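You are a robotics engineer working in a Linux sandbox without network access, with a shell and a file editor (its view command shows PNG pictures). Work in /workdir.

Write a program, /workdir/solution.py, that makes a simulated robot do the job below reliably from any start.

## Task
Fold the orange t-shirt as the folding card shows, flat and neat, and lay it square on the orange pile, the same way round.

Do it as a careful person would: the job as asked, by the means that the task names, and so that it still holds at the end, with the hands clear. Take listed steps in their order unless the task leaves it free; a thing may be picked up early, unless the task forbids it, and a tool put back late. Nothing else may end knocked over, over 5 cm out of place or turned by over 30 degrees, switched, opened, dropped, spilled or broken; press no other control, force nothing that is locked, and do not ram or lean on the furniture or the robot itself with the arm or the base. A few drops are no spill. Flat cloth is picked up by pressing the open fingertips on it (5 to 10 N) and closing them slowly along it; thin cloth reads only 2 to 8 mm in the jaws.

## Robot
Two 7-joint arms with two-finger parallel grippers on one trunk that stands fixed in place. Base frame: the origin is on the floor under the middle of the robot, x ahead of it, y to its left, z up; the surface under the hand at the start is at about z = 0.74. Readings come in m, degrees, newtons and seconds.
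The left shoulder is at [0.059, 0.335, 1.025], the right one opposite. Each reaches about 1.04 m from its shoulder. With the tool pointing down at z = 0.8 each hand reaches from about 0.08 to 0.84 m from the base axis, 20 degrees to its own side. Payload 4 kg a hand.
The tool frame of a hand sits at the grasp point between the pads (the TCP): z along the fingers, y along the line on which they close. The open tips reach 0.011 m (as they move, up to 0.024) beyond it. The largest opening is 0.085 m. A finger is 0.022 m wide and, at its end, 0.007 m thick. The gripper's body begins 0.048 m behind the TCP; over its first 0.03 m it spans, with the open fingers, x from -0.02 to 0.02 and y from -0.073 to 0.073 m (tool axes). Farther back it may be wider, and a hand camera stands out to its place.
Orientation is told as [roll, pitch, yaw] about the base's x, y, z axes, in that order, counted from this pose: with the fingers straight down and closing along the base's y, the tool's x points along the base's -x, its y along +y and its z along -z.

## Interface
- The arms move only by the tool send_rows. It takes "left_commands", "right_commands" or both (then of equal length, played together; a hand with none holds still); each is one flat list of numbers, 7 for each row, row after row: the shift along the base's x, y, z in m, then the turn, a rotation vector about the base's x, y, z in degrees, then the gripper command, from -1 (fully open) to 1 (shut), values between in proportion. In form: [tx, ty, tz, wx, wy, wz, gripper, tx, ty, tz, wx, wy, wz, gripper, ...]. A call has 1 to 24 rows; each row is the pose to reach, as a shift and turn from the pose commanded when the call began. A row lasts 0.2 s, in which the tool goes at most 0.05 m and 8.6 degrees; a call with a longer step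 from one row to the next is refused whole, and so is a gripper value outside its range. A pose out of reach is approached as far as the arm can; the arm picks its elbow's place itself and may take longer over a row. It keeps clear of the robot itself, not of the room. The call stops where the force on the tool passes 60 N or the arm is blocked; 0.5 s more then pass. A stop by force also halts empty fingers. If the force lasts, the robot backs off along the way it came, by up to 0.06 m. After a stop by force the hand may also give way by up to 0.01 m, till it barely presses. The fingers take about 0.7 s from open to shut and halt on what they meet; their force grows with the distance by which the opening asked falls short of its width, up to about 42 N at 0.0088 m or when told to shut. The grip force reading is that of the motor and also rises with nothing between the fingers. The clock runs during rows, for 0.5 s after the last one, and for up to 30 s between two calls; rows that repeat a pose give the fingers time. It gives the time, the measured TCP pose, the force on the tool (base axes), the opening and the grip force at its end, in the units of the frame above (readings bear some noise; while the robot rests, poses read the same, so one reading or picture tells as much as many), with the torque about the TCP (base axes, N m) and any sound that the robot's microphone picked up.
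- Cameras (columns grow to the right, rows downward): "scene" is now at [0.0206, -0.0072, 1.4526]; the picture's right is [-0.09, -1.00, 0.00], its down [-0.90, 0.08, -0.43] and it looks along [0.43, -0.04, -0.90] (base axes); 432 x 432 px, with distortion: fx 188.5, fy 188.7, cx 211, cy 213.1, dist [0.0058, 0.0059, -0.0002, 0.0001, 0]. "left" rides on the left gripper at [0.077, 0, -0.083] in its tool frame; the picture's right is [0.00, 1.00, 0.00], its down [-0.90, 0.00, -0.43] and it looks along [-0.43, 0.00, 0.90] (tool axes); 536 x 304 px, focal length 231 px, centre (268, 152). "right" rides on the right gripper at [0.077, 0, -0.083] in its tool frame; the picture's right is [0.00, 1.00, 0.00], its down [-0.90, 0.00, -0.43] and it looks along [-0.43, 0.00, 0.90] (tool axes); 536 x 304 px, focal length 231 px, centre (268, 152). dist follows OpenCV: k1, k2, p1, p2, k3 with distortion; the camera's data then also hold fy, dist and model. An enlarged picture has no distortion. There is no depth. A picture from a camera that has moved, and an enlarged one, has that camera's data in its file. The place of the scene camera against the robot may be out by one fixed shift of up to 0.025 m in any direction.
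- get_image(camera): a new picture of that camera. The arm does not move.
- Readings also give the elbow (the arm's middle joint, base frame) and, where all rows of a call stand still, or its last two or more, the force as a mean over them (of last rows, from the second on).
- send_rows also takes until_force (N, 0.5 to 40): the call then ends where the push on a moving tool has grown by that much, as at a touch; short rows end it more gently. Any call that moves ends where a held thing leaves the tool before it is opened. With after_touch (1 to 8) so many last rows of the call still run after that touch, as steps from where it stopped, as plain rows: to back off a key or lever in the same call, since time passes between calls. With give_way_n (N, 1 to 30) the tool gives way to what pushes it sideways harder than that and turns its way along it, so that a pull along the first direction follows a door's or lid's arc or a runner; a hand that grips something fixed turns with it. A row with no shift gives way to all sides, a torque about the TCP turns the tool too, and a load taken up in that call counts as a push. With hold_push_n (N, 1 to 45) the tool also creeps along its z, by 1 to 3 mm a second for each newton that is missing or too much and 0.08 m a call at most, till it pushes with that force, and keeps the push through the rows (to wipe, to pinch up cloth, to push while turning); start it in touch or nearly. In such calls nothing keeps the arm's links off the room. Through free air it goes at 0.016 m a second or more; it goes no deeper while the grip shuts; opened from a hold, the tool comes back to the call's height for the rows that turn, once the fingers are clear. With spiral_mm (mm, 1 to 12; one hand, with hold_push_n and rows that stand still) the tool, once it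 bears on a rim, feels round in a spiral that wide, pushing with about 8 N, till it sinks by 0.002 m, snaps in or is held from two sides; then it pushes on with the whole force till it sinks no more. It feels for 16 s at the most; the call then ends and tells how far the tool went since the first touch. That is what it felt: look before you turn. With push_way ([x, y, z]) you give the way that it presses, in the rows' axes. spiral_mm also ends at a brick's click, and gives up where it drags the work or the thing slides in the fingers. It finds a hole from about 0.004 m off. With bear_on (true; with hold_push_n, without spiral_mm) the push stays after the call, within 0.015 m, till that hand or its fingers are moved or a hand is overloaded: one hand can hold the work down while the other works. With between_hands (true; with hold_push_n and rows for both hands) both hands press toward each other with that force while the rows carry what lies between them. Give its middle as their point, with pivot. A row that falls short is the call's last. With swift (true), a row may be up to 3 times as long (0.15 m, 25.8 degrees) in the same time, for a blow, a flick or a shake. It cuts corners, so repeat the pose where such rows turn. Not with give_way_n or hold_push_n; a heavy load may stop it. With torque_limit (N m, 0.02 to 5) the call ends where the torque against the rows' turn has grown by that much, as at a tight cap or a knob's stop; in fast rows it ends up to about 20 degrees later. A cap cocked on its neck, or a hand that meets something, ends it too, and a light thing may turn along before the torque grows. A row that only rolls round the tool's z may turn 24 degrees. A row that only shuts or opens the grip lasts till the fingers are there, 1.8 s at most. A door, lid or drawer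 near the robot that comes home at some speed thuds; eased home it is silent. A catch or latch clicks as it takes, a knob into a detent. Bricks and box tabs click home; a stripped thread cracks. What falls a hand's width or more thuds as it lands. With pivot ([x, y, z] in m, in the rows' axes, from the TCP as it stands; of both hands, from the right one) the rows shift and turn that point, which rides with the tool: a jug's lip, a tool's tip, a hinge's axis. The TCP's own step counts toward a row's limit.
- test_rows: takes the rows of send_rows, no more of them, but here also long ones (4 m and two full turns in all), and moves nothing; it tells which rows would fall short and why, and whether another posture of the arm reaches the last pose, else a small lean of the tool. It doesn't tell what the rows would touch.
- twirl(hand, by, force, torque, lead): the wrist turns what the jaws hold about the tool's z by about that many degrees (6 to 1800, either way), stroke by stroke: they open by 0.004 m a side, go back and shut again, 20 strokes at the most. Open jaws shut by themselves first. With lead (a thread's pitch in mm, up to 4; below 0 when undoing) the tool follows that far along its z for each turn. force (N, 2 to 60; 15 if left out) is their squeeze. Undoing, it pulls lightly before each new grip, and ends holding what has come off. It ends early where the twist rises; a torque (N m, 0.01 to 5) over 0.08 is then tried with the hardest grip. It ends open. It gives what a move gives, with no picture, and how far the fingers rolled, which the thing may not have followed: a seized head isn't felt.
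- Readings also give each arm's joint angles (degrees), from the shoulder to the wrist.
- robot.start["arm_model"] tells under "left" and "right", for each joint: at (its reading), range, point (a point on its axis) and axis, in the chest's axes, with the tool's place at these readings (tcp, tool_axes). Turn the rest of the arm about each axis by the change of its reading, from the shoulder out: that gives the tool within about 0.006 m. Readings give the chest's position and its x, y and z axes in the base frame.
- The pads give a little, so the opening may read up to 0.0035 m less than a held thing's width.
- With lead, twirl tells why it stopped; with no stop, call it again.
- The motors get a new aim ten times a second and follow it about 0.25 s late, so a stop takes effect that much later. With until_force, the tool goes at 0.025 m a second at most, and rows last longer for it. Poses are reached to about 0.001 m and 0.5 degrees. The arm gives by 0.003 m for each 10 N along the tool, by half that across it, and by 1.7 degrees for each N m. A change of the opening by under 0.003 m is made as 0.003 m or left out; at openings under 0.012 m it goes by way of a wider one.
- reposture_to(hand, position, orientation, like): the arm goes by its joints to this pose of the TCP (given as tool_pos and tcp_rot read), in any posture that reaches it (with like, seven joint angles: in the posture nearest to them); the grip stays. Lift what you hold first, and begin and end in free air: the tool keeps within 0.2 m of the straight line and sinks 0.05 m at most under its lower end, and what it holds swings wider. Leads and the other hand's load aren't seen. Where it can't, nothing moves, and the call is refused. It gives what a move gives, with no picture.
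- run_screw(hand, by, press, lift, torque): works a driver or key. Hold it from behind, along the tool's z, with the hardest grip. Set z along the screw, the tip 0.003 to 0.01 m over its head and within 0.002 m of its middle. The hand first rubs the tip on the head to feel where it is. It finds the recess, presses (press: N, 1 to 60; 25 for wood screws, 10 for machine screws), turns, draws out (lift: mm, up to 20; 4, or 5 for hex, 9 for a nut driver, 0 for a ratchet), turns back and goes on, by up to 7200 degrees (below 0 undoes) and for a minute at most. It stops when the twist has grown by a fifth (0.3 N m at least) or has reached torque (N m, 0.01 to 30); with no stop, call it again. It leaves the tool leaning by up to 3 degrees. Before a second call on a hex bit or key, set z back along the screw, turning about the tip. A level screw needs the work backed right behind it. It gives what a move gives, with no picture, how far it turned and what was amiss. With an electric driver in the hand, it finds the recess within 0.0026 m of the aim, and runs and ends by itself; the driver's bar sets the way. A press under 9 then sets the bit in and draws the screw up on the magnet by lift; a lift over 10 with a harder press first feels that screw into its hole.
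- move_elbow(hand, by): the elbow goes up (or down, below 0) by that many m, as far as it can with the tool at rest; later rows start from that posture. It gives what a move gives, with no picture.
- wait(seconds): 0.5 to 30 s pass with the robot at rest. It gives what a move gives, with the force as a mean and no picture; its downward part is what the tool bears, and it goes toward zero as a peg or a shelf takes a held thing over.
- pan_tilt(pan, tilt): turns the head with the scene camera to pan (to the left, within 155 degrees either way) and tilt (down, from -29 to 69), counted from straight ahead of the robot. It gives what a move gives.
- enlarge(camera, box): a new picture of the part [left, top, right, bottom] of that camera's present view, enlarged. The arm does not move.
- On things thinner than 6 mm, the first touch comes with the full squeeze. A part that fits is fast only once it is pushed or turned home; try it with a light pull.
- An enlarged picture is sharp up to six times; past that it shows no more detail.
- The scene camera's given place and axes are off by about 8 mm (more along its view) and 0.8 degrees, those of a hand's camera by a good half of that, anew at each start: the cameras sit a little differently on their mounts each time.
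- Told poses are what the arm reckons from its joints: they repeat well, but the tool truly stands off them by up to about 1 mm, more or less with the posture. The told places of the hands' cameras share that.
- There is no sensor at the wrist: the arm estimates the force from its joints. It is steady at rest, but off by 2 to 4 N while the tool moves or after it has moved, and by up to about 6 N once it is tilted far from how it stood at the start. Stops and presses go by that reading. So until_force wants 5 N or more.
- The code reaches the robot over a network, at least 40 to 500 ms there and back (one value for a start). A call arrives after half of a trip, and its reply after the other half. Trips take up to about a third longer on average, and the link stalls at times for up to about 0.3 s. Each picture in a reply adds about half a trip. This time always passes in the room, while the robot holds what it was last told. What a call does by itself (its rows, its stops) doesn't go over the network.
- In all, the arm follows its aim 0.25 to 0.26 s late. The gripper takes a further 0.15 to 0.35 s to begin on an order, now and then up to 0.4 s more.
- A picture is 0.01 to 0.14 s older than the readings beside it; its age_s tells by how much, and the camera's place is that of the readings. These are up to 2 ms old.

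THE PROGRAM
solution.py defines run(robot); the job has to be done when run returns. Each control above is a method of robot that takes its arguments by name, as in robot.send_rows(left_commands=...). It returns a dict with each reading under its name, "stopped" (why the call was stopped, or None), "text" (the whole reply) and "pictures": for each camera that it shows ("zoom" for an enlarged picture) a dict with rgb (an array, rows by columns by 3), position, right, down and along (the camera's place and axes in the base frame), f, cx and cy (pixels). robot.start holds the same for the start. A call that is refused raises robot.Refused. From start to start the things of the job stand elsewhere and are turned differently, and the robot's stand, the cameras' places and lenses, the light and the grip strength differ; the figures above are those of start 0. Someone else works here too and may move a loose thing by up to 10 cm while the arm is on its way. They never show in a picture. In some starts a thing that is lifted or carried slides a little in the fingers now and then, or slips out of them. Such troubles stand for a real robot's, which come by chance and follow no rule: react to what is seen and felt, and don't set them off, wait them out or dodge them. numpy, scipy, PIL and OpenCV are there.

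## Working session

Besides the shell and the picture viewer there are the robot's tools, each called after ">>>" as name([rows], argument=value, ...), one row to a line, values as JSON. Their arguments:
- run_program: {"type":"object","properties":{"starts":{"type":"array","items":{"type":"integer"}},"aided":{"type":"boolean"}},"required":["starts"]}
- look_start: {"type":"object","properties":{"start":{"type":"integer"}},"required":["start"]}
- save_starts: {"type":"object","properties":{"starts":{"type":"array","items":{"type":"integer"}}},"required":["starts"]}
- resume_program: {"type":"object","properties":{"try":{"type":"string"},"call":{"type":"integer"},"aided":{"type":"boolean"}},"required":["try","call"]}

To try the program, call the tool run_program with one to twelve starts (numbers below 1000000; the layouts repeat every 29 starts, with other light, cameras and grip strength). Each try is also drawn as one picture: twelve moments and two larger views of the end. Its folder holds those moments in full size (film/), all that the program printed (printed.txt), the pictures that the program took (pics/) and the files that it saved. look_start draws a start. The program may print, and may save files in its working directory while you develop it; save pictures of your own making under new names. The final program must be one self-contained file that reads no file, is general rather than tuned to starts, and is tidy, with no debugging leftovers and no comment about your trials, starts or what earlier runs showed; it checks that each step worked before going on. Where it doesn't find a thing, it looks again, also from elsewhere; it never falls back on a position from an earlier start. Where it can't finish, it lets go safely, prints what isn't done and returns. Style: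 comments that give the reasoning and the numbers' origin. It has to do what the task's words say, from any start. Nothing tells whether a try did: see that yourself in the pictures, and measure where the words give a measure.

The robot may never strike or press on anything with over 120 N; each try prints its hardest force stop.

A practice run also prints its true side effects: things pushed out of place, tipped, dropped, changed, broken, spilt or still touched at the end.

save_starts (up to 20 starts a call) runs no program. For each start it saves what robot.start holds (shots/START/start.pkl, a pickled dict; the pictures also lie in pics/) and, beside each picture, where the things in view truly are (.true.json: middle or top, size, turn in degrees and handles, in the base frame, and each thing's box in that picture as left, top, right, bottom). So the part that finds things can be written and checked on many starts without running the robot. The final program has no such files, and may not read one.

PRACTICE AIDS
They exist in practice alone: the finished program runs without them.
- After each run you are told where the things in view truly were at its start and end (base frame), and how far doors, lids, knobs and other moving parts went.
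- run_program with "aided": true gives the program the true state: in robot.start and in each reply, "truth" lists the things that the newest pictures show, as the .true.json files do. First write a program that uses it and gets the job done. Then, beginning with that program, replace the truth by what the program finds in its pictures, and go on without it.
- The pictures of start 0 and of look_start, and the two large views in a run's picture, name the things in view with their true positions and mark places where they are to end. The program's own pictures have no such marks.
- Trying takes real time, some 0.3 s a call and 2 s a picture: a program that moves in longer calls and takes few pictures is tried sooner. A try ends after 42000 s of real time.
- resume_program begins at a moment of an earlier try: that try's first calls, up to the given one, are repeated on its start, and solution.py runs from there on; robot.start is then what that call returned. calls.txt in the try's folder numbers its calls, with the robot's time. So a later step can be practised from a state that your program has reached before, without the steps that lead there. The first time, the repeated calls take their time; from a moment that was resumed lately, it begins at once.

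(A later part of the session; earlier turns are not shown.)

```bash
    plan, start = patch.plan, shirt.at(0.03)
    row, column = ((start[:2] - plan.corner) / plan.CELL).astype(int).clip(20, len(plan.rgb) - 20)
    red = np.median(plan.rgb[row::-1, column - 20:column + 20, 0], 1)
    return start[0] - plan.CELL * np.argmax(np.r_[red < 0.6 * np.median(red[:20]), True])


def shirt_outline(right=-1.0, left=1.0):
    """Points on the shirt's outline, (along, across), with the sides folded in at `right`, `left`."""
    corners = np.vstack([HALF_SHIRT, HALF_SHIRT[-2::-1] * [1, -1]])
    run = np.r_[0, np.cumsum(np.linalg.norm(np.diff(corners, axis=0), axis=1))]
    along, across = (np.interp(np.arange(0, run[-1], 0.005), run, c) for c in corners.T)
    return along, across.clip(right, left)


def fit_shirt(patch, yaw, right=-1.0, left=1.0, hint=None):
    """The frame, from the middle of the hem, in which the shirt's outline best fits the patch.

    A rough fit starts from the patch's middle and `yaw`. The fine one leaves out sleeves and folded
    edges, which may lie anyhow, and is also made from the frame `hint`; the better of the two wins.
    """
    along, across = shirt_outline(right, left)
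    moments = cv2.moments(np.c_[along, across].astype(np.float32))
    middle = np.array([moments["m10"], moments["m01"], 0]) / moments["m00"]

    def misfit(frame, used):
        return patch.outside(frame.at(along[used], across[used]))

    def fitted(start, used, scales):
        def frame(x):
            centre = start.at(*middle) + [x[0], x[1], 0]
            return Frame(centre - turn(UP, start.yaw + x[2]) @ middle, start.yaw + x[2])
        return frame(robust_fit(lambda x: misfit(frame(x), used), [0.05, 0.05, 20], scales))

    rough = fitted(Frame([*patch.middle[:2], TABLE] - turn(UP, yaw) @ middle, yaw), slice(None), (0.03, 0.01))
    body = (across > right) & (across < left) & (np.abs(across) < 0.17)
    fits = [fitted(start, body, (0.008, 0.003)) for start in (rough, hint) if start is not None]
    return min(fits, key=lambda fit: np.abs(misfit(fit, body)).clip(0, 0.01).mean())


def fit_strip(patch, yaw, span):
    """The frame on the middle line of a straight-sided patch that points roughly at `yaw`, judged
    within `span` of its middle."""
    frame = Frame([*patch.middle[:2], TABLE], yaw)
    along = np.linspace(-span, span, 15)
    for _ in range(3):
        slope, shift = np.polyfit(along, [patch.sides(frame, s).mean() for s in along], 1)
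        frame = Frame(frame.at(0, shift), frame.yaw + np.degrees(slope))
    return frame


# ------------------------------------------------------------------ moving

class Arm:
    """One arm's kinematics, from the model that the robot gives."""

    def __init__(self, model, chest):
        self.angles = np.array(model["at"], float)
        self.points = np.array(model["point"]) + chest
        self.axes = np.array(model["axis"], float)
        self.limits = np.array(model["range"], float)
        self.tcp = np.array(model["tcp"]) + chest
        self.R = Rotation.from_matrix(np.array(model["tool_axes"]).T).as_matrix()
        self.shoulder = np.array([self.points[1][0], self.points[0][1], self.points[1][2]])

    def forward(self, angles):
        """The TCP, the tool's axes, and a point on each joint with its axis."""
        R, shift, points, axes = np.eye(3), np.zeros(3), [], []
        for point, axis, change in zip(self.points, self.axes, angles - self.angles):
            points.append(R @ point + shift)
            axes.append(R @ axis)
            step = turn(axes[-1], change)
            R, shift = step @ R, step @ (shift - points[-1]) + points[-1]
        return R @ self.tcp + shift, R @ self.R, np.array(points), np.array(axes)

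    def posture(self, side, tcp, R, lean):
        """Joint angles for a pose, elbow up and the third joint held at `lean` (damped least squares,
        begun from three rolls of the wrist, as only one may lie within its range)."""
        wrist = tcp - (WRIST - TIP) * R[:, 2] - self.shoulder
        heading = np.degrees(np.arctan2(wrist[1], wrist[0]))
        results = []
        for roll in (-120, 0, 120):
            angles = np.array([-side * heading, 30, lean, 90, 0, 60, roll])
            for _ in range(30):
                at, axes_now, points, axes = self.forward(angles)
                error = np.r_[tcp - at, 0.3 * Rotation.from_matrix(R @ axes_now.T).as_rotvec()]
                jacobian = np.vstack([np.cross(axes, at - points).T, 0.3 * axes.T])
                jacobian[:, 2] = 0
                step = jacobian.T @ np.linalg.solve(jacobian @ jacobian.T + 1e-4 * np.eye(6), error)
                step *= 0.3 / max(0.3, np.abs(step).max())
                angles = np.clip(angles + np.degrees(step), *self.limits.T)
            results.append((np.linalg.norm(error), angles))
        return min(results, key=lambda result: result[0])[1]

    def strain(self, tip, R):
        """By how much this pose wants the wrist too near to the shoulder or too far from it."""
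        distance = np.linalg.norm(tip - WRIST * R[:, 2] - self.shoulder)
        return max(NEAREST - distance, distance - FARTHEST, 0)

    def leant(self, tip, R, axis=None):
        """R, leant about the fingertips by as little as brings the pose within reach."""
        if axis is None:
            axis = np.cross(R[:, 2], tip - self.shoulder)
        options = (turn(axis, degrees) @ R for degrees in sorted(range(-60, 61), key=abs))
        return min(options, key=lambda option: self.strain(tip, option))


class Rig:
    """The robot in terms of fingertip poses and corrected views. A stopped move raises Trouble."""

    def __init__(self, robot):
        self.robot, self.now = robot, dict(robot.start)
        chest = np.array(self.now["chest position"])
        self.arms = {hand: Arm(self.now["arm_model"][hand], chest) for hand in HANDS}
        self.asked = {hand: self.opening(hand) for hand in HANDS}
        self.errors = {camera: np.zeros(6) for camera in ("scene",) + HANDS}
        self.scene = None

    def call(self, name, **arguments):
        reply = getattr(self.robot, name)(**arguments)
        self.now.update(reply)
        return reply

    def opening(self, hand):
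        return self.now[hand + "_opening"]

    def both_hold(self):
        return all(self.asked[hand] == 0 and self.opening(hand) > HOLDS for hand in HANDS)

    def pose(self, hand):
        R = Rotation.from_euler("xyz", self.now[hand + "_tcp_rot"], degrees=True).as_matrix() @ FINGERS_DOWN
        return Pose(np.array(self.now[hand + "_tool_pos"]) + TIP * R[:, 2], R, self.asked[hand])

    def play(self, paths, **options):
        """Send {hand: poses}, a pose to the row, in calls of at most 24 rows."""
        count = len(next(iter(paths.values())))
        for part in np.array_split(np.arange(count), -(-count // 24)):
            rows = {}
            for hand, path in paths.items():
                start, numbers = self.pose(hand), []
                for tip, R, opening in (path[i] for i in part):
                    numbers += [*(tip - start.tip - TIP * (R[:, 2] - start.R[:, 2])),
                                *Rotation.from_matrix(R @ start.R.T).as_rotvec(degrees=True),
                                np.clip(1 - 2 * opening / FULL_OPENING, -1, 1)]
                    self.asked[hand] = opening
                rows[hand + "_commands"] = [float(number) for number in numbers]
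            stopped = self.call("send_rows", **rows, **options)["stopped"]
            if stopped:
                raise Trouble(stopped)

    def move(self, *stops, step=0.04, **options):
        """Go through the stops, each {hand: pose}, on straight lines. Rows are at most `step` and 7.5
        degrees long, which keeps the TCP within the robot's 0.05 and 8.6 degrees."""
        last = {hand: self.pose(hand) for hand in stops[0]}
        paths = {hand: [] for hand in last}
        for stop in stops:
            stop = {hand: pose._replace(R=self.arms[hand].leant(pose.tip, pose.R)) for hand, pose in stop.items()}
            turns = {hand: Rotation.from_matrix(stop[hand].R @ last[hand].R.T) for hand in stop}
            rows = int(1 + max(max(np.linalg.norm(stop[hand].tip - last[hand].tip) / step,
                                   np.degrees(turns[hand].magnitude()) / 7.5) for hand in stop))
            for hand, (tip, R, _) in last.items():
                for share in np.arange(1, rows + 1) / rows:
                    paths[hand].append(Pose(tip + share * (stop[hand].tip - tip),
                                            Rotation.from_rotvec(share * turns[hand].as_rotvec()).as_matrix() @ R,
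                                            stop[hand].opening))
            last = stop
        self.play(paths, **options)

    def feel(self, *stops, force):
        """Move slowly, and tell whether a push of that force ended the move early."""
        try:
            self.move(*stops, step=0.02, until_force=force)
        except Trouble:
            return True
        return False

    def shift(self, hands, *offsets, opening=None):
        """Go through these offsets from where the hands are, without turning."""
        poses = {hand: self.pose(hand) for hand in hands}
        self.move(*({hand: Pose(tip + offset, R, asked if opening is None else opening)
                     for hand, (tip, R, asked) in poses.items()} for offset in offsets))

    @staticmethod
    def rest_pose(hand):
        """High and to the side, where the hand hides none of the work from the scene camera. The yaw
        lies midway between those that the pinches need."""
        return Pose(np.array([0.5, 0.3 * SIDE[hand], TABLE + 0.24]), upright(-135 * SIDE[hand]), 0.04)

    def straighten(self, hand):
        """Go to the rest pose in the usual posture, if the arm is not near that: left to itself, the
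        elbow drifts from move to move."""
        tip, R, _ = self.rest_pose(hand)
        tcp = tip - TIP * R[:, 2]
        angles = self.arms[hand].posture(SIDE[hand], tcp, R, ELBOW_LEAN[hand])
        if np.abs(angles - self.now[hand + "_joint angles"]).max() > 12:
            self.call("reposture_to", hand=hand, position=tcp.tolist(), like=angles.tolist(),
                      orientation=Rotation.from_matrix(R @ FINGERS_DOWN).as_euler("xyz", degrees=True).tolist())

    def rest(self):
        """Rise clear of cloth and pile, then go to the rest poses."""
        away = [hand for hand in HANDS if np.linalg.norm(self.pose(hand).tip - self.rest_pose(hand).tip) > 0.01]
        if away:
            raised = {}
            for hand in away:
                tip, R, _ = self.pose(hand)
                raised[hand] = Pose(tip + UP * max(0, TABLE + 0.14 - tip[2]), R, 0.04)
            self.move(raised, {hand: self.rest_pose(hand) for hand in away})
            for hand in away:
                self.straighten(hand)

    def aim(self, pan, tilt):
        self.call("pan_tilt", pan=pan, tilt=tilt)
        self.scene = self.picture("scene")

    def picture(self, camera):
        return View(self.call("get_image", camera=camera)["pictures"][camera])

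    def zoom(self, middle, half, camera="scene"):
        """An enlarged, corrected view of a square of the table."""
        whole = self.scene if camera == "scene" else self.picture(camera)
        square = [[middle[0] + x, middle[1] + y, TABLE] for x in (-half, half) for y in (-half, half)]
        pixels = whole.pixels(np.array(square)).clip(0, whole.rgb.shape[1::-1])
        box = [int(edge) for edge in (*pixels.min(0), *pixels.max(0))]
        return View(self.call("enlarge", camera=camera, box=box)["pictures"]["zoom"]).corrected(self.errors[camera])

    def overhead(self, middle, half):
        """The same from the left hand's camera, right above the square, where a thing's height does not
        shift it in the picture. The lean keeps the fingers out of the middle of the view."""
        R = upright(-135) @ turn(LEFT, 15)
        self.move({"left": Pose(np.r_[middle[:2], TABLE + 0.48] - R @ HAND_CAMERA, R, FULL_OPENING)})
        return self.zoom(middle, half, "left")


# ----------------------------------------------------------------- the job

class Job:
    def __init__(self, robot):
        self.rig = Rig(robot)
        self.middle = self.pile_middle = None   # where shirt and pile were last seen or put
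        self.shirt = self.pile = None           # their frames

    # -- finding things

    def search(self):
        """The spread shirt is the largest orange thing, the pile the next."""
        rig = self.rig
        rig.shift(HANDS, np.zeros(3))   # rows count from the commanded pose: make that the measured one
        for pan, tilt in HEAD_AIMS:
            rig.aim(pan, tilt)
            things = Plan(rig.scene, (0.5, 0.1), 0.6, TABLE).things()
            if len(things) > 1:
                self.middle, self.pile_middle = things[0].middle, things[1].middle
                return
            rig.rest()
        raise Trouble("the shirt and its pile are not both to be seen")

    def calibrate(self):
        """Find the errors of the cameras' mounts, which are larger than a pinch forgives.

        All three cameras must see the shirt's outline in one place. The hands' cameras look twice, from
        two poses far apart in yaw, so that their own errors turn with them and can be told apart.
        """
        rig = self.rig
        sights = []
        for turned in (False, True):
            if turned:
                for hand in HANDS:
                    rig.straighten(hand)
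            scene = rig.zoom(self.middle, 0.3)
            for shirt in Plan(scene, self.middle, 0.36, TABLE + 0.002).things()[:1]:
                for index, hand in enumerate(HANDS, 1):
                    view = rig.picture(hand)
                    plan = Plan(view, self.middle, 0.36, TABLE + 0.002)
                    for patch in plan.things()[:1]:
                        # Where the outline borders on black it is a finger's or the picture's edge.
                        rim = patch.outline[::6]
                        cells = np.round((rim[:, :2] - plan.corner) / plan.CELL).astype(int)
                        darkest = cv2.erode(plan.rgb[..., 0], np.ones((15, 15)))[tuple(cells.T)]
                        clear = darkest > 0.55 * np.median(plan.rgb[..., 0][patch.mask > 0])
                        if clear.any():
                            sights.append((scene, shirt, view, index, view.pixels(rim[clear])))
        if not sights:
            raise Trouble("the hands' cameras do not see the shirt")

        def misfit(x):
            errors = x.reshape(3, 6)
            return np.concatenate([
                shirt.outside(scene.points(scene.corrected(errors[0]).pixels(
                    view.corrected(errors[index]).points(pixels, shirt.plan.z)), shirt.plan.z))
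                for scene, shirt, view, index, pixels in sights])

        # The errors that the robot's description names: scene camera 0.008 plus a fixed shift, and
        # 0.8 degrees (0.014 rad); the hands' cameras a good half of 0.008 and of that angle.
        spread = [0.015] * 3 + [0.014] * 3 + ([0.004] * 3 + [0.008] * 3) * 2
        rig.errors = dict(zip(rig.errors, robust_fit(misfit, spread, (0.02, 0.008, 0.003, 0.0015)).reshape(3, 6)))

    def find(self, near, half, height, views):
        """The cloth about the point `near`, as seen at `height` over the table.

        If it is missing the next view is wider, and if it lies off the middle the next one is centred on
        it. It may have been moved by 0.1, so anything within 0.16 is taken for it.
        """
        patch = None
        for view in views:
            things = Plan(view(near, half), near, half + 0.06, TABLE + height).things()
            gaps = [np.linalg.norm((thing.middle - near)[:2]) for thing in things]
            if min(gaps, default=1) > 0.16:
                half += 0.08
                continue
            patch = things[np.argmin(gaps)]
            if min(gaps) < 0.04:
                break
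            near = patch.middle
        if patch is None:
            raise Trouble("the orange cloth is not to be seen any more")
        return patch

    def look(self, height=0.002, half=0.3):
        """The shirt, with the hands out of the way; `height` is that of its outline."""
        rig = self.rig
        rig.rest()
        patch = self.find(self.middle, half, height, (rig.zoom, rig.zoom, rig.overhead))
        self.middle = patch.middle
        return patch

    def look_at_pile(self, from_above=False, height=0.75 * PILE_HEIGHT):
        """The pile. Its outline is that of the top shirt, at half that shirt's thickness."""
        rig = self.rig
        views = (rig.overhead, rig.overhead, rig.zoom) if from_above else (rig.zoom, rig.zoom, rig.overhead)
        patch = self.find(self.pile_middle, 0.17 if from_above else 0.18, height, views)
        self.pile_middle = patch.middle
        return patch

    def measure_pile(self):
        """The frame on the middle of the pile's top. The print lies in the half away from the collar."""
        patch = self.look_at_pile(from_above=True)
        if patch.print is None:
            raise Trouble("no print shows on top of the pile")
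        way = patch.middle - patch.print
        frame = fit_strip(patch, np.degrees(np.arctan2(way[1], way[0])), 0.07)
        along = frame.local(patch.outline)[:, 0]
        self.pile = Frame(frame.at((along.min() + along.max()) / 2, 0, PILE_HEIGHT), frame.yaw)
        note("pile", self.pile.origin[:2], frame.yaw, np.ptp(along))

    def follow_pile(self, seen):
        """Carry the pile's frame along if the pile has been moved since the scene camera saw `seen`.

        A view counts only if cloth and print have kept their areas, so that nothing hides a part; a shift
        under 0.008 is within what the hanging shirt's shadow can make of it. Gives the newest patch.
        """
        if seen.print is None:
            return seen
        for patch in Plan(self.rig.zoom(seen.middle, 0.24), seen.middle, 0.3, seen.plan.z).things():
            whole = abs(patch.area / seen.area - 1) < 0.15 and abs(patch.print_area / seen.print_area - 1) < 0.12
            if whole and patch.print is not None and np.linalg.norm(patch.print - seen.print) > 0.008:
                pile = self.pile
                turned = fit_strip(patch, pile.yaw, 0.06).yaw - fit_strip(seen, pile.yaw, 0.06).yaw
                self.pile = Frame(patch.print + turn(UP, turned) @ (pile.origin - seen.print), pile.yaw + turned)
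                self.pile_middle = patch.middle
                note("PILE MOVED")
                return patch
        return seen

    def has_moved(self, patch):
        """Whether cloth now shows (over 6 cm2, 7 mm out) where there was none. The hands hide some of it
        by now, so cloth that is missing tells nothing."""
        old = patch.plan
        new = Plan(self.rig.zoom(old.middle, old.half - 0.06), old.middle, old.half, old.z)
        fresh = (new.orange > cv2.dilate(old.orange, np.ones((15, 15)))) & (patch.field < 0.03)
        return fresh.sum() * Plan.CELL ** 2 > 0.0006

    # -- taking hold and letting go

    def bite(self, hand, edge, inward, grip, yaw=None, roll=0):
        """The pose in which the open fingers just touch down astride the cloth's edge. A `roll` about
        the closing line leans the wrist away from the other arm and leaves both tips down."""
        R = turn(np.cross(inward, UP), grip.tilt) @ closing_along(inward, -135 * SIDE[hand] if yaw is None else yaw)
        tip = edge + inward * (grip.depth - grip.opening / 2)
        R = self.rig.arms[hand].leant(tip, turn(R[:, 1], -roll) @ R, R[:, 1])
        # Either the inner finger meets the cloth first, or the outer one's back (0.005 farther out) the
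        # table. A rolled finger stands on its corner, and the tips draw back a little as they open.
        slope = np.sin(np.radians(grip.tilt))
        tip[2] = (TABLE + max(grip.thickness - grip.opening / 2 * slope, (grip.opening / 2 + 0.005) * slope)
                  + HALF_FINGER * abs(R[2, 0]) - 0.03 * max(0, grip.opening - 0.02))
        return Pose(tip, R, grip.opening)

    def pinch(self, bites):
        """Come down ever more slowly, press, and close by stages while the press is kept up."""
        rig = self.rig
        rig.move(*({hand: pose._replace(tip=pose.tip + UP * up) for hand, pose in bites.items()}
                   for up in (0.035, 0.012, 0.003, -0.0012)))
        rig.play({hand: [rig.pose(hand)._replace(opening=opening)
                         for opening in (pose.opening, pose.opening, max(0.013, pose.opening / 2), 0)]
                  for hand, pose in bites.items()}, hold_push_n=PINCH_FORCE)

    def take(self, plan, close, height=0.002, half=0.3):
        """Look, and take the cloth with both hands; again if it has moved or a hand comes up empty.

        plan(patch) gives {hand: pose} and what else it found, which is handed on; close(poses) shuts
        the fingers there, starting from above.
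        """
        rig = self.rig
        for attempt in range(4):
            patch = self.look(height, half)
            poses, found = plan(patch)
            rig.move({hand: pose._replace(tip=pose.tip + UP * 0.08) for hand, pose in poses.items()})
            if attempt < 2 and self.has_moved(patch):
                note("MOVED")
                continue
            close(poses)
            note("pinch", [rig.opening(hand) * 1000 for hand in HANDS])
            if rig.both_hold():
                return found
            self.let_go()
        raise Trouble("the fingers could not pick the cloth up")

    def carry(self, first, rest=(), step=0.04):
        """Go through the stops `first`, then `rest`. If a hand has lost the cloth after `first`, go back
        and put it down instead, while it still falls flat, and give False."""
        rig = self.rig
        start = {hand: rig.pose(hand) for hand in HANDS}
        rig.move(*first, step=step)
        if not rig.both_hold():
            note("LOST", [rig.opening(hand) * 1000 for hand in HANDS])
            rig.move(*first[-2::-1], {hand: pose._replace(tip=pose.tip + UP * 0.008) for hand, pose in start.items()})
            self.let_go()
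            return False
        if rest:
            rig.move(*rest, step=step)
        return True

    def let_go(self, onward=0.0, opening=0.03):
        """Open, and draw the finger that is under the edge out by `onward` before rising: else it would
        lift the edge with it."""
        self.rig.shift(HANDS, np.zeros(3), opening=opening)
        self.rig.shift(HANDS, onward + UP * 0.004, onward * 1.3 + UP * 0.03)

    # -- 1: face down

    def flip(self):
        """Lift the shirt by its shoulders till it hangs, set the hem down at the far side, and lay the
        shirt toward the robot: it ends face down, collar first."""
        rig = self.rig
        # The hands take the shoulder line just beyond the seams: farther in the sleeves droop and fold
        # under, farther out the collar sags and does so.
        wide = 0.178

        def plan(patch):
            shirt = fit_shirt(patch, 0)
            note("shirt", shirt.origin[:2], shirt.yaw)
            tops = {hand: 0.3 + patch.reach(shirt.at(0.3, side * wide), shirt.along) for hand, side in SIDE.items()}
            bites = {hand: self.bite(hand, shirt.at(tops[hand], side * wide), -shirt.along, SHOULDER_GRIP)
                     for hand, side in SIDE.items()}
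            return bites, (shirt, np.mean(list(tops.values())) - SHOULDER_GRIP.depth, table_edge(patch, shirt))

        # The shirt is to lie before the robot, or as much to the right as clears the pile with a sleeve
        # (0.258) and a finger.
        rig.rest()
        y1 = min(0.0, self.look_at_pile().outline[:, 1].min() - 0.295)
        shirt, drop, edge = self.take(plan, self.pinch)     # drop: the length that hangs below the fingers
        apart = np.linalg.norm(rig.pose("left").tip - rig.pose("right").tip)
        x0, y0 = shirt.origin[0], shirt.at(drop)[1]
        # The hem goes just far enough for the collar to end on the table, and stays short of where the
        # collar lay: the card stands close behind that.
        hem = np.clip(edge + LENGTH, x0 + 0.4, x0 + 0.43)

        def held(x, z, pitch, share=1.0, roll=0):
            """Both hands on the shoulder line. By share 1 it has come square and to y1, and is drawn
            0.012 wider so that the collar stands up. Pitch points the fingers ahead, for reach."""
            frame = Frame([x, y0 + share * (y1 - y0), TABLE + z], shirt.yaw * (1 - share))
            return {hand: Pose(frame.at(0, side * (apart + share * 0.012) / 2),
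                               turn(AHEAD, side * roll) @ turn(LEFT, -pitch) @ upright(frame.yaw - 90 * side), 0)
                    for hand, side in SIDE.items()}

        # Up on an arc about the hem, which keeps the cloth taut, till the hem hangs 0.04 clear.
        if not self.carry([held(x0 + drop - 0.015, 0.066, 0, 0.1)],
                          [held(x0 + 0.305, 0.236, 10, 0.4), held(x0 + 0.34, drop + 0.04, 25, 0.8),
                           held(hem + 0.025, drop + 0.045, 30)]):
            return
        note("up", [rig.opening(hand) * 1000 for hand in HANDS])
        # Down as the end of a catenary. Its level pull, as a length of cloth, is a share of the part laid:
        # 0.4 at first, to turn the hem the right way, then 0.15, well under what friction holds, so the
        # shirt neither piles up nor slides. Rolling the hands by 17, about the shoulders' slope, tightens
        # the top edge and carries the collar ahead.
        roll, path = 17, []
        for share in (0.02, 0.08, 0.16, 0.27, 0.4, 0.54, 0.67, 0.8, 0.9):
            laid = share * drop
            hanging, pull = drop - laid, laid * np.interp(share, (0.16, 0.54), (0.4, 0.15))
            path.append(held(hem + 0.015 * (1 - share) - laid - pull * np.arcsinh(hanging / pull),
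                             np.hypot(hanging, pull) - pull + 0.008, np.interp(share, (0, 0.8), (30, 0)),
                             roll=np.interp(share, (0, 0.4), (0, roll))))
        rig.move(*path, held(hem - drop, 0.013, 0, roll=roll), step=0.035)
        note("down", [rig.opening(hand) * 1000 for hand in HANDS])
        self.let_go(-AHEAD * 0.012, 0.035)
        self.middle = np.array([hem - LENGTH / 2 - 0.011, y1, TABLE])

    def open_collar(self, missing, height):
        """Turn a collar that fell back on the shirt out again: the left hand pins the hem while the right
        one, open, sweeps under the flap at `height`. A flap doubles what is `missing` from the outline."""
        rig, shirt = self.rig, self.shirt
        R = closing_along(shirt.across, 180)

        def pin(up):    # leaning 25 to its own side, out of the other arm's way
            return {"left": Pose(shirt.at(0.05, 0, up), turn(shirt.along, 25) @ R, 0)}

        def rake(along, up):
            return {"right": Pose(shirt.at(along, 0, up - 0.011), R, 0.08)}     # the open tips are that short

        start = min(0.29, LENGTH - 2 * missing - 0.02)
        rig.move(pin(0.08))
        rig.move({**pin(0.03), **rake(start, 0.09)})
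        rig.move({**pin(0.015), **rake(start, 0.03)}, {**pin(0.006), **rake(start, height + 0.004)})
        rig.play({"left": [rig.pose("left")] * 3}, hold_push_n=5, bear_on=True)
        # A flap weighs next to nothing: 6 N means that a finger has caught in a wrinkle, so back out.
        if rig.feel(rake(start + 0.01, height), rake(0.39, height + 0.002), rake(LENGTH + 0.03, 0.035), force=6):
            note("SNAG")
            rig.shift(["right"], -shirt.along * 0.04 + UP * 0.004, -shirt.along * 0.07 + UP * 0.03)

    def turn_face_down(self):
        for _ in range(3):
            self.flip()
            patch = self.look()
            if patch.print is None:
                break
        else:
            raise Trouble("the shirt still lies face up")
        # Wrinkles take up to 0.02 out of the outline; 0.03 missing at the collar is a fold. The first
        # sweep passes over the wrinkles, the second goes lower.
        along, across = shirt_outline()
        for height in (0.016, 0.01, None):
            self.shirt = fit_shirt(patch, 180)
            misfit = patch.outside(self.shirt.at(along, across))
            missing = misfit[(np.abs(across) < 0.1) & (along > 0.3)].max()
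            note("flipped", self.shirt.origin[:2], self.shirt.yaw, "fit", np.percentile(np.abs(misfit), [50, 90, 100]) * 1000, "missing", missing)
            if np.median(np.abs(misfit)) > 0.015:
                raise Trouble("the shirt does not lie spread out")
            if missing < 0.03:
                return
            if height is None:
                raise Trouble("the collar lies folded over")
            self.open_collar(missing, height)
            patch = self.look()

    # -- 2: sides and sleeves in

    def swing_side(self, side, limits):
        """Swing one side (1: the shirt frame's left) over by its hem corner and its cuff. `limits` tells
        where the shirt's sides lie folded already."""
        rig = self.rig
        cuff_hand, hem_hand = HANDS[::-side]    # the arm on that side takes the cuff, which lies farther out
        grips = {hem_hand: CORNER_GRIP, cuff_hand: CUFF_GRIP}
        # A fold's loop bulges about 0.01 beyond its line, so the lines lie that far inside the card's
        # half width; a little less at the shoulder, where the flap is short.
        half_hem, half_top = FOLD_LINE - 0.011, FOLD_LINE - 0.009

        def plan(patch):
            shirt = self.shirt = fit_shirt(patch, self.shirt.yaw, *limits, hint=self.shirt)
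            out = side * shirt.across
            # The hem hand stands its finger's half width and 0.007 more up the side from the corner.
            corner = shirt.local(patch.farthest(out - shirt.along, shirt.at(0, side * HALF_BODY)))[0] + 0.018
            cuff = patch.farthest(out + 0.3 * shirt.along, shirt.at(0.33, side * 0.25))
            edges = {hem_hand: shirt.at(corner, side * patch.reach(shirt.at(corner + 0.005), out)),
                     cuff_hand: cuff - 0.004 * shirt.along}
            # Edges and fold lines count toward this side. The first fold goes by the middles of hem and
            # collar (0.003 out: the second flap will draw it in). The second sets the width at the hem,
            # and at the top shares any error between the width and the collar's being in the middle.
            hem, top = (side * patch.sides(shirt, *alongs)[::side] for alongs in ((0.03, 0.07), (0.36, 0.39)))
            collar = side * collar_middle(patch, shirt)
            if limits[0] == -1:
                lines = {hem_hand: hem.mean() + half_hem, cuff_hand: collar + half_top + 0.003}
            else:
                lines = {hem_hand: hem[0] + 2 * half_hem, cuff_hand: (collar + top[0] + 3 * half_top) / 2}
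            note("side", shirt.origin[:2], shirt.yaw, "hem", hem, "top", top, "collar", collar, "lines", list(lines.values()))
            bites = {hand: self.bite(hand, edges[hand], -out, grips[hand], 180, -20 * (hand == hem_hand))
                     for hand in HANDS}
            return bites, (shirt, edges, lines)

        shirt, edges, lines = self.take(plan, self.pinch)
        # Each hand goes on a half ellipse about its fold line, 0.7 as high as a circle so that the flap
        # stays slack and drags nothing, and ends above the layers under it. The stiff hem corner is taken
        # a little farther and tipped over by 25; the sleeve, which reaches the far fold, a little less far.
        extra = {hem_hand: 0.004, cuff_hand: -0.007}
        end_height = {hem_hand: 0.019, cuff_hand: 0.014}
        shares = np.linspace(0.1, 1, 12)
        path = [{} for _ in shares]
        for hand in HANDS:
            start = rig.pose(hand)
            gripped = side * shirt.local(edges[hand])[1] - grips[hand].depth
            radius = max(0, gripped - lines[hand].clip(0.06, 0.1) + extra[hand])
            for stop, share in zip(path, shares):
                tip = start.tip - side * shirt.across * radius * (1 - np.cos(np.pi * share))
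                tip[2] = TABLE + 0.7 * radius * np.sin(np.pi * share) + 0.002 + end_height[hand] * share
                stop[hand] = Pose(tip, turn(shirt.along, side * 25 * share * (hand == hem_hand)) @ start.R, 0)
        if self.carry(path[:5], path[5:]):
            note("over", [rig.opening(hand) * 1000 for hand in HANDS])
            self.let_go(-side * shirt.across * 0.018)
            self.middle = shirt.at(LENGTH / 2 + 0.011)

    def fold_side(self, side, limits):
        """A side counts as folded once it is over half way in from the body's edge to the fold line."""
        for _ in range(3):
            self.swing_side(side, limits)
            if (side * self.shirt.local(self.look().outline)[:, 1]).max() < FOLD_LINE + 0.045:
                return
        raise Trouble("a side of the shirt would not stay folded")

    def draw_left(self, by):
        """Draw the shirt toward the robot's left by the side that is folded already."""
        def plan(patch):
            shirt = self.shirt = fit_shirt(patch, self.shirt.yaw, -FOLD_LINE, 1, hint=self.shirt)
            return {hand: self.bite(hand, shirt.at(along, -patch.reach(shirt.at(along), -shirt.across)),
                                    shirt.across, CUFF_GRIP, 180, roll)
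                    for hand, along, roll in (("left", 0.35, 0), ("right", 0.05, -20))}, None

        self.take(plan, self.pinch)
        self.rig.shift(HANDS, UP * 0.008 + LEFT * 0.01, UP * 0.008 + LEFT * by)
        self.let_go(LEFT * 0.018)
        self.shirt = Frame(self.shirt.origin + LEFT * by, self.shirt.yaw)
        self.middle = self.middle + LEFT * by

    def fold_sides(self):
        """First the side next to the pile, which frees room there. If the shirt then lies so far right that
        the left arm cannot reach the other hem corner (0.85 from its shoulder, leaning) or the right
        elbow would near the wall, it is drawn into that room, keeping a hand's width off the pile."""
        self.fold_side(-1, (-1, 1))
        y = self.shirt.origin[1]
        ahead, aside, _ = self.shirt.at(0, HALF_BODY) - self.rig.arms["left"].shoulder
        wanted = max(-aside - np.sqrt(max(0, 0.85 ** 2 - ahead ** 2)), -0.045 - y)
        if wanted > 0.02:
            room = self.look_at_pile().outline[:, 1].min() - FOLD_LINE - 0.065 - y
            self.draw_left(min(wanted + 0.015, room))
        self.fold_side(1, (-FOLD_LINE, 1))

    # -- 3: hem to collar

    def swing_hem(self):
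        """Swing the hem over onto the collar."""
        rig, grip = self.rig, HEM_GRIP
        wide = 0.058    # off the middle: on the folded-in flaps, with room for both hands between

        def collar_end(patch, strip):
            """The collar's tips along the strip, and the strip's middle at the shoulders."""
            collar = strip.local(patch.outline)[:, 0].max()
            return collar, patch.sides(strip, collar - 0.05, collar - 0.07, collar - 0.09).mean()

        def plan(patch):
            strip = fit_strip(patch, self.shirt.yaw, 0.17)
            middle = patch.sides(strip, -0.19, -0.17).mean()
            note("strip", [np.ptp(patch.sides(strip, s)) for s in (-0.19, -0.1, 0, 0.1, 0.18)], collar_end(patch, strip), middle, strip.yaw)
            bites = {}
            for hand, side in SIDE.items():
                hem = patch.reach(strip.at(0, middle - side * wide), -strip.along)
                bites[hand] = self.bite(hand, strip.at(-hem, middle - side * wide), strip.along, grip)
            return bites, (strip, collar_end(patch, strip))

        def path(shares, collar, middle):
            """A flat half ellipse, as for the sides, that ends on the layers at the collar. The edge lies
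            the bite's depth and half its opening beyond the shut fingers; it stops 0.003 short, to be
            hidden under the shoulders."""
            last = collar - grip.opening / 2 - grip.depth - 0.003
            radius = (last - first) / 2
            return [{hand: Pose(strip.at(first + radius * (1 - np.cos(np.pi * share)),
                                         aside + share * (middle - aside) - side * wide,
                                         0.65 * radius * np.sin(np.pi * share) + 0.004 + 0.02 * share),
                                closing_along(strip.along, -90 * side), 0) for hand, side in SIDE.items()}
                    for share in shares]

        strip, end = self.take(plan, self.pinch, 0.006, 0.26)
        self.shirt = strip
        first, aside, _ = np.mean([strip.local(rig.pose(hand).tip) for hand in HANDS], 0)
        if not self.carry(path(np.linspace(0.08, 0.43, 6), *end), step=0.045):
            return
        # The pinch draws the whole strip along by up to half its opening, so the collar is looked up again
        # half way. An answer 0.03 off that means that a hand hides it.
        near = strip.at(end[0] - 0.1)
        for patch in Plan(rig.zoom(near, 0.16), near, 0.2, TABLE + 0.006).things()[:1]:
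            now = np.array(collar_end(patch, strip)) + [grip.opening / 2, 0]
            note("half", now - end)
            if np.abs(now - end).max() < 0.03:
                end = now
        rig.move(*path(np.linspace(0.5, 1, 8), *end), step=0.045)
        note("hem", [rig.opening(hand) * 1000 for hand in HANDS])
        self.let_go(strip.along * 0.018, 0.035)
        self.middle = strip.at(end[0] - 0.12)

    def fold_hem(self):
        """A strip that still has nearly its whole length is swung again; one folded must be near 0.22."""
        for _ in range(3):
            self.swing_hem()
            length = np.ptp(self.shirt.local(self.look(0.011, 0.26).outline)[:, 0])
            if length < 0.85 * LENGTH:
                break
        if length > FOLDED[0] + 0.05:
            raise Trouble("the hem did not come to the collar")

    # -- 4: turn over, pile

    def hanging_skew(self, top):
        """By how many degrees the hanging packet's lower end is to the left of the hands.

        `top` is the frame between the fingertips. The packet's edges are read 0.1 to 0.14 under them,
        below what the hands hide, in rows that have about the card's width. Without such rows it counts
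        as straight, and more than 5 degrees is not believed.
        """
        below, across = np.arange(0.1, 0.14, 0.002), np.arange(-0.15, 0.15, 0.001)
        view = self.rig.zoom(top.at(0.07), 0.18)
        rows = is_orange(view.colours(top.at(0.01, across[None], -below[:, None])))
        skews = []
        for depth, row in zip(below, rows):
            left, right = across[~row & (across > 0)].min(initial=1), across[~row & (across < 0)].max(initial=-1)
            if abs(left - right - FOLDED[1]) < 0.03:
                skews.append(np.degrees((left + right) / 2 / depth))
        note("skew", len(skews), np.percentile(skews, [0, 50, 100]) if skews else "none")
        return np.clip(np.median(skews), -5, 5) if skews else 0.0

    def lift_onto_pile(self):
        """Lift the packet by its fold till it hangs, set its open end on the pile's collar end and lay it
        back: so it comes down turned over. Gives False if it had to be put back on the table."""
        rig = self.rig
        # The fold is a loop some 0.035 high, which a pinch from above would crumple. So the hands, 35
        # off upright and open by 0.06, slide their lower fingers 0.015 under it; shut, they hold it 0.045
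        # deep. They stand 0.055 off the middle, the wrists rolled apart by 28 to clear each other.
        tilt, opening, under, depth, wide, roll = 35, 0.06, 0.015, 0.045, 0.055, 28

        def plan(patch):
            packet = fit_strip(patch, self.shirt.yaw, 0.07)
            folds = {hand: patch.reach(packet.at(0, -side * wide), -packet.along) for hand, side in SIDE.items()}
            length = packet.local(patch.outline)[:, 0].max() + np.mean(list(folds.values()))
            note("packet", np.ptp(patch.sides(packet, -0.05, 0, 0.05)), length, list(folds.values()), packet.yaw)
            slope, poses = np.radians(tilt), {}
            for hand, side in SIDE.items():
                R = turn(np.cross(packet.along, UP), tilt) @ closing_along(packet.along, -90)
                R = turn(R[:, 1], -side * roll) @ R
                # The lower finger's back corner (it is 0.007 thick) is on the table.
                tip = packet.at(under - folds[hand] + opening / 2 * np.cos(slope), -side * wide,
                                (opening / 2 + 0.007) * np.sin(slope) + HALF_FINGER * abs(R[2, 0]))
                poses[hand] = Pose(tip + R[:, 2] * TIP_RETREAT * (opening / FULL_OPENING) ** 2, R, opening)
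            return poses, (packet, length)

        def scoop(poses):
            """Come down 0.012 before the fold, slide in bearing lightly on the table, and shut."""
            slide = self.shirt.along * (under + 0.012)
            rig.move(*({hand: pose._replace(tip=pose.tip - share * slide + UP * up) for hand, pose in poses.items()}
                       for share, up in ((1, 0.04), (1, 0.012), (1, 0.002), (1, -0.001), (0.67, -0.001),
                                         (0.33, -0.001), (0, -0.001))))
            rig.play({hand: [rig.pose(hand)._replace(opening=width) for width in (opening / 2, 0)] for hand in HANDS})

        def held(frame, along, up, pitch):
            """Both hands on the fold, fingers pointing ahead by `pitch`, or as near that as both reach."""
            def poses(degrees):
                return {hand: Pose(frame.at(along, side * wide, up),
                                   frame.R @ turn(LEFT, -degrees) @ turn(AHEAD, -side * roll) @ upright(-90), 0)
                        for hand, side in SIDE.items()}
            return min((poses(degrees) for degrees in sorted(range(-45, 81, 5), key=lambda d: abs(d - pitch))),
                       key=lambda option: sum(rig.arms[hand].strain(*option[hand][:2]) for hand in HANDS))

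        def check_hold():
            if not rig.both_hold():
                raise Trouble("the folded shirt slipped from a hand")

        self.measure_pile()
        rig.rest()
        seen = self.look_at_pile()
        packet, length = self.take(plan, scoop, 0.011, 0.17)
        drop = length - depth
        clear = drop + 0.035    # the hands' height over the pile at which the open end hangs clear of it
        # Up over the open end, which stays where it lies; the fingers swing from back to ahead meanwhile.
        here = Frame([*(rig.pose("left").tip + rig.pose("right").tip)[:2] / 2, TABLE], packet.yaw - 180)
        if not self.carry([held(here, -0.015, 0.05, -30)],
                          [held(here, -0.04, 0.13, -17.5), held(here, -0.06, drop + 0.02, 10),
                           held(here, -0.04, PILE_HEIGHT + clear, 25)], step=0.035):
            return False
        note("lifted", [rig.opening(hand) * 1000 for hand in HANDS])
        check_hold()
        seen = self.follow_pile(seen)
        skew = self.hanging_skew(Frame(here.at(-0.04, 0, PILE_HEIGHT + clear), here.yaw))
        # Laid flat, the fold lies 0.05 beyond the fingertips: their depth, and the loop's bulge.
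        far, end = FOLDED[0] / 2, 0.05 - length / 2

        def target():
            """The pile's frame, turned about the hands' last place to take the packet's skew out."""
            return Frame(self.pile.at(0, np.radians(skew) * end), self.pile.yaw - skew)

        rig.move(held(target(), far, clear, 25))
        self.follow_pile(seen)
        check_hold()
        note("hang")
        # Straight down till the end bears on the pile, then back and down as the packet unrolls. The hands
        # stop 0.045 above the pile, the loop's own height: any lower would press a crease into the front.
        rig.move(*(held(target(), *stop) for stop in (
            (far, clear - 0.01, 25), (far, drop, 25), (far - 0.035, drop - 0.035, 22.5),
            (end + 0.07, 0.085, 17), (end + 0.018, 0.058, 14), (end, 0.045, 12))), step=0.03)
        note("laid", [rig.opening(hand) * 1000 for hand in HANDS])
        check_hold()
        # Open only enough to free the cloth, and draw the fingers straight back off the fold.
        rig.shift(HANDS, np.zeros(3), opening=0.03)
        poses = {hand: rig.pose(hand) for hand in HANDS}
        rig.move(*({hand: pose._replace(tip=pose.tip - back * pose.R[:, 2] + UP * up) for hand, pose in poses.items()}
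                   for back, up in ((0.045, 0.003), (0.06, 0.05))), step=0.02)
        rig.rest()
        return True

    def turn_onto_pile(self):
        if not any(self.lift_onto_pile() for _ in range(3)):
            raise Trouble("the folded shirt would not stay in the fingers")

    def pat_flat(self):
        """The sleeves and the fold puff the shirt up, and friction holds it flatter once it has been
        pressed. Four rows of pats, the fingertips spread evenly across, go down to the layers' own
        thickness or to a light push. A shirt stands 0.045 high at most, so the hand travels at 0.055."""
        rig, pile = self.rig, self.pile
        R = closing_along(pile.across, -135)

        def at(along, across, up):
            return {"left": Pose(pile.at(along, across, up), R, FOLDED[1] / 4)}

        note("unpatted")
        spots = [(along, side * FOLDED[1] / 4) for along in (0.055, 0.01, -0.035, -0.08) for side in (-1, 1)]
        for spot in spots:
            rig.move(at(*spot, 0.055), at(*spot, 0.025))
            rig.feel(at(*spot, 0.004), force=10)
            rig.move(at(*spot, 0.055))
        rig.rest()

    def check_pile(self):
        """Seen from above, the front must show, centred, and no edge may stand out beyond the card's limit."""
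        patch = self.look_at_pile(from_above=True, height=PILE_HEIGHT + 0.008)
        self.rig.rest()
        if patch.print is None:
            raise Trouble("the shirt's front does not show on top")
        rim = self.pile.local(patch.outline)[:, :2]
        off = max(*(np.abs(rim).max(0) - FOLDED / 2), abs(self.pile.local(patch.print)[1]))
        note("result", rim.min(0), rim.max(0), "print", self.pile.local(patch.print)[:2])
        if off > ALLOWED:
            raise Trouble(f"the shirt lies {1000 * off:.0f} mm off the pile's edges")

    def give_up(self):
        """Bring any cloth down to just over the pile's height, let it go and take the hands away."""
        rig = self.rig
        if 0 in rig.asked.values():
            lowest = min(rig.pose(hand).tip[2] for hand in HANDS)
            rig.shift(HANDS, -UP * max(0, lowest - TABLE - PILE_HEIGHT - 0.04))
            self.let_go(opening=0.04)
        rig.rest()


def run(robot):
    job = Job(robot)
    steps = (("find the shirt and its pile", job.search), ("check the cameras", job.calibrate),
             ("turn the shirt face down", job.turn_face_down), ("fold sides and sleeves in", job.fold_sides),
             ("fold the hem to the collar", job.fold_hem), ("turn it over onto the pile", job.turn_onto_pile),
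             ("pat it flat", job.pat_flat), ("have it lie square on the pile", job.check_pile))
    for number, (_, step) in enumerate(steps):
        try:
            step()
        except (Trouble, robot.Refused) as trouble:
            note("TROUBLE", str(trouble))
            print(f"Not done: {', '.join(name for name, _ in steps[number:])} ({trouble}).")
            try:
                job.give_up()
            except (Trouble, robot.Refused) as more:
                print(f"The hands could not be brought clear ({more}).")
            return
    print("The shirt is folded and lies square on its pile.")
EOF
cat > mkfinal.py <<'E'
# strip the logging hooks from sol.py -> final.py
import re
s=open('sol.py').read().replace('def note(*a):\n    pass\n\n\n','')
s=''.join(l for l in s.splitlines(True) if not re.match(r'\s*note\(',l))
assert 'note' not in s
open('final.py','w').write(s); print(len(s.splitlines()),'lines, longest',max(map(len,s.splitlines())))
E
python3 mkfinal.py; python3 -m pyflakes final.py 2>&1 | head; awk 'length>120{print FILENAME": "FNR": "length}' final.py
```

```text
1093 lines, longest 118
python3.13: No module named pyflakes
```

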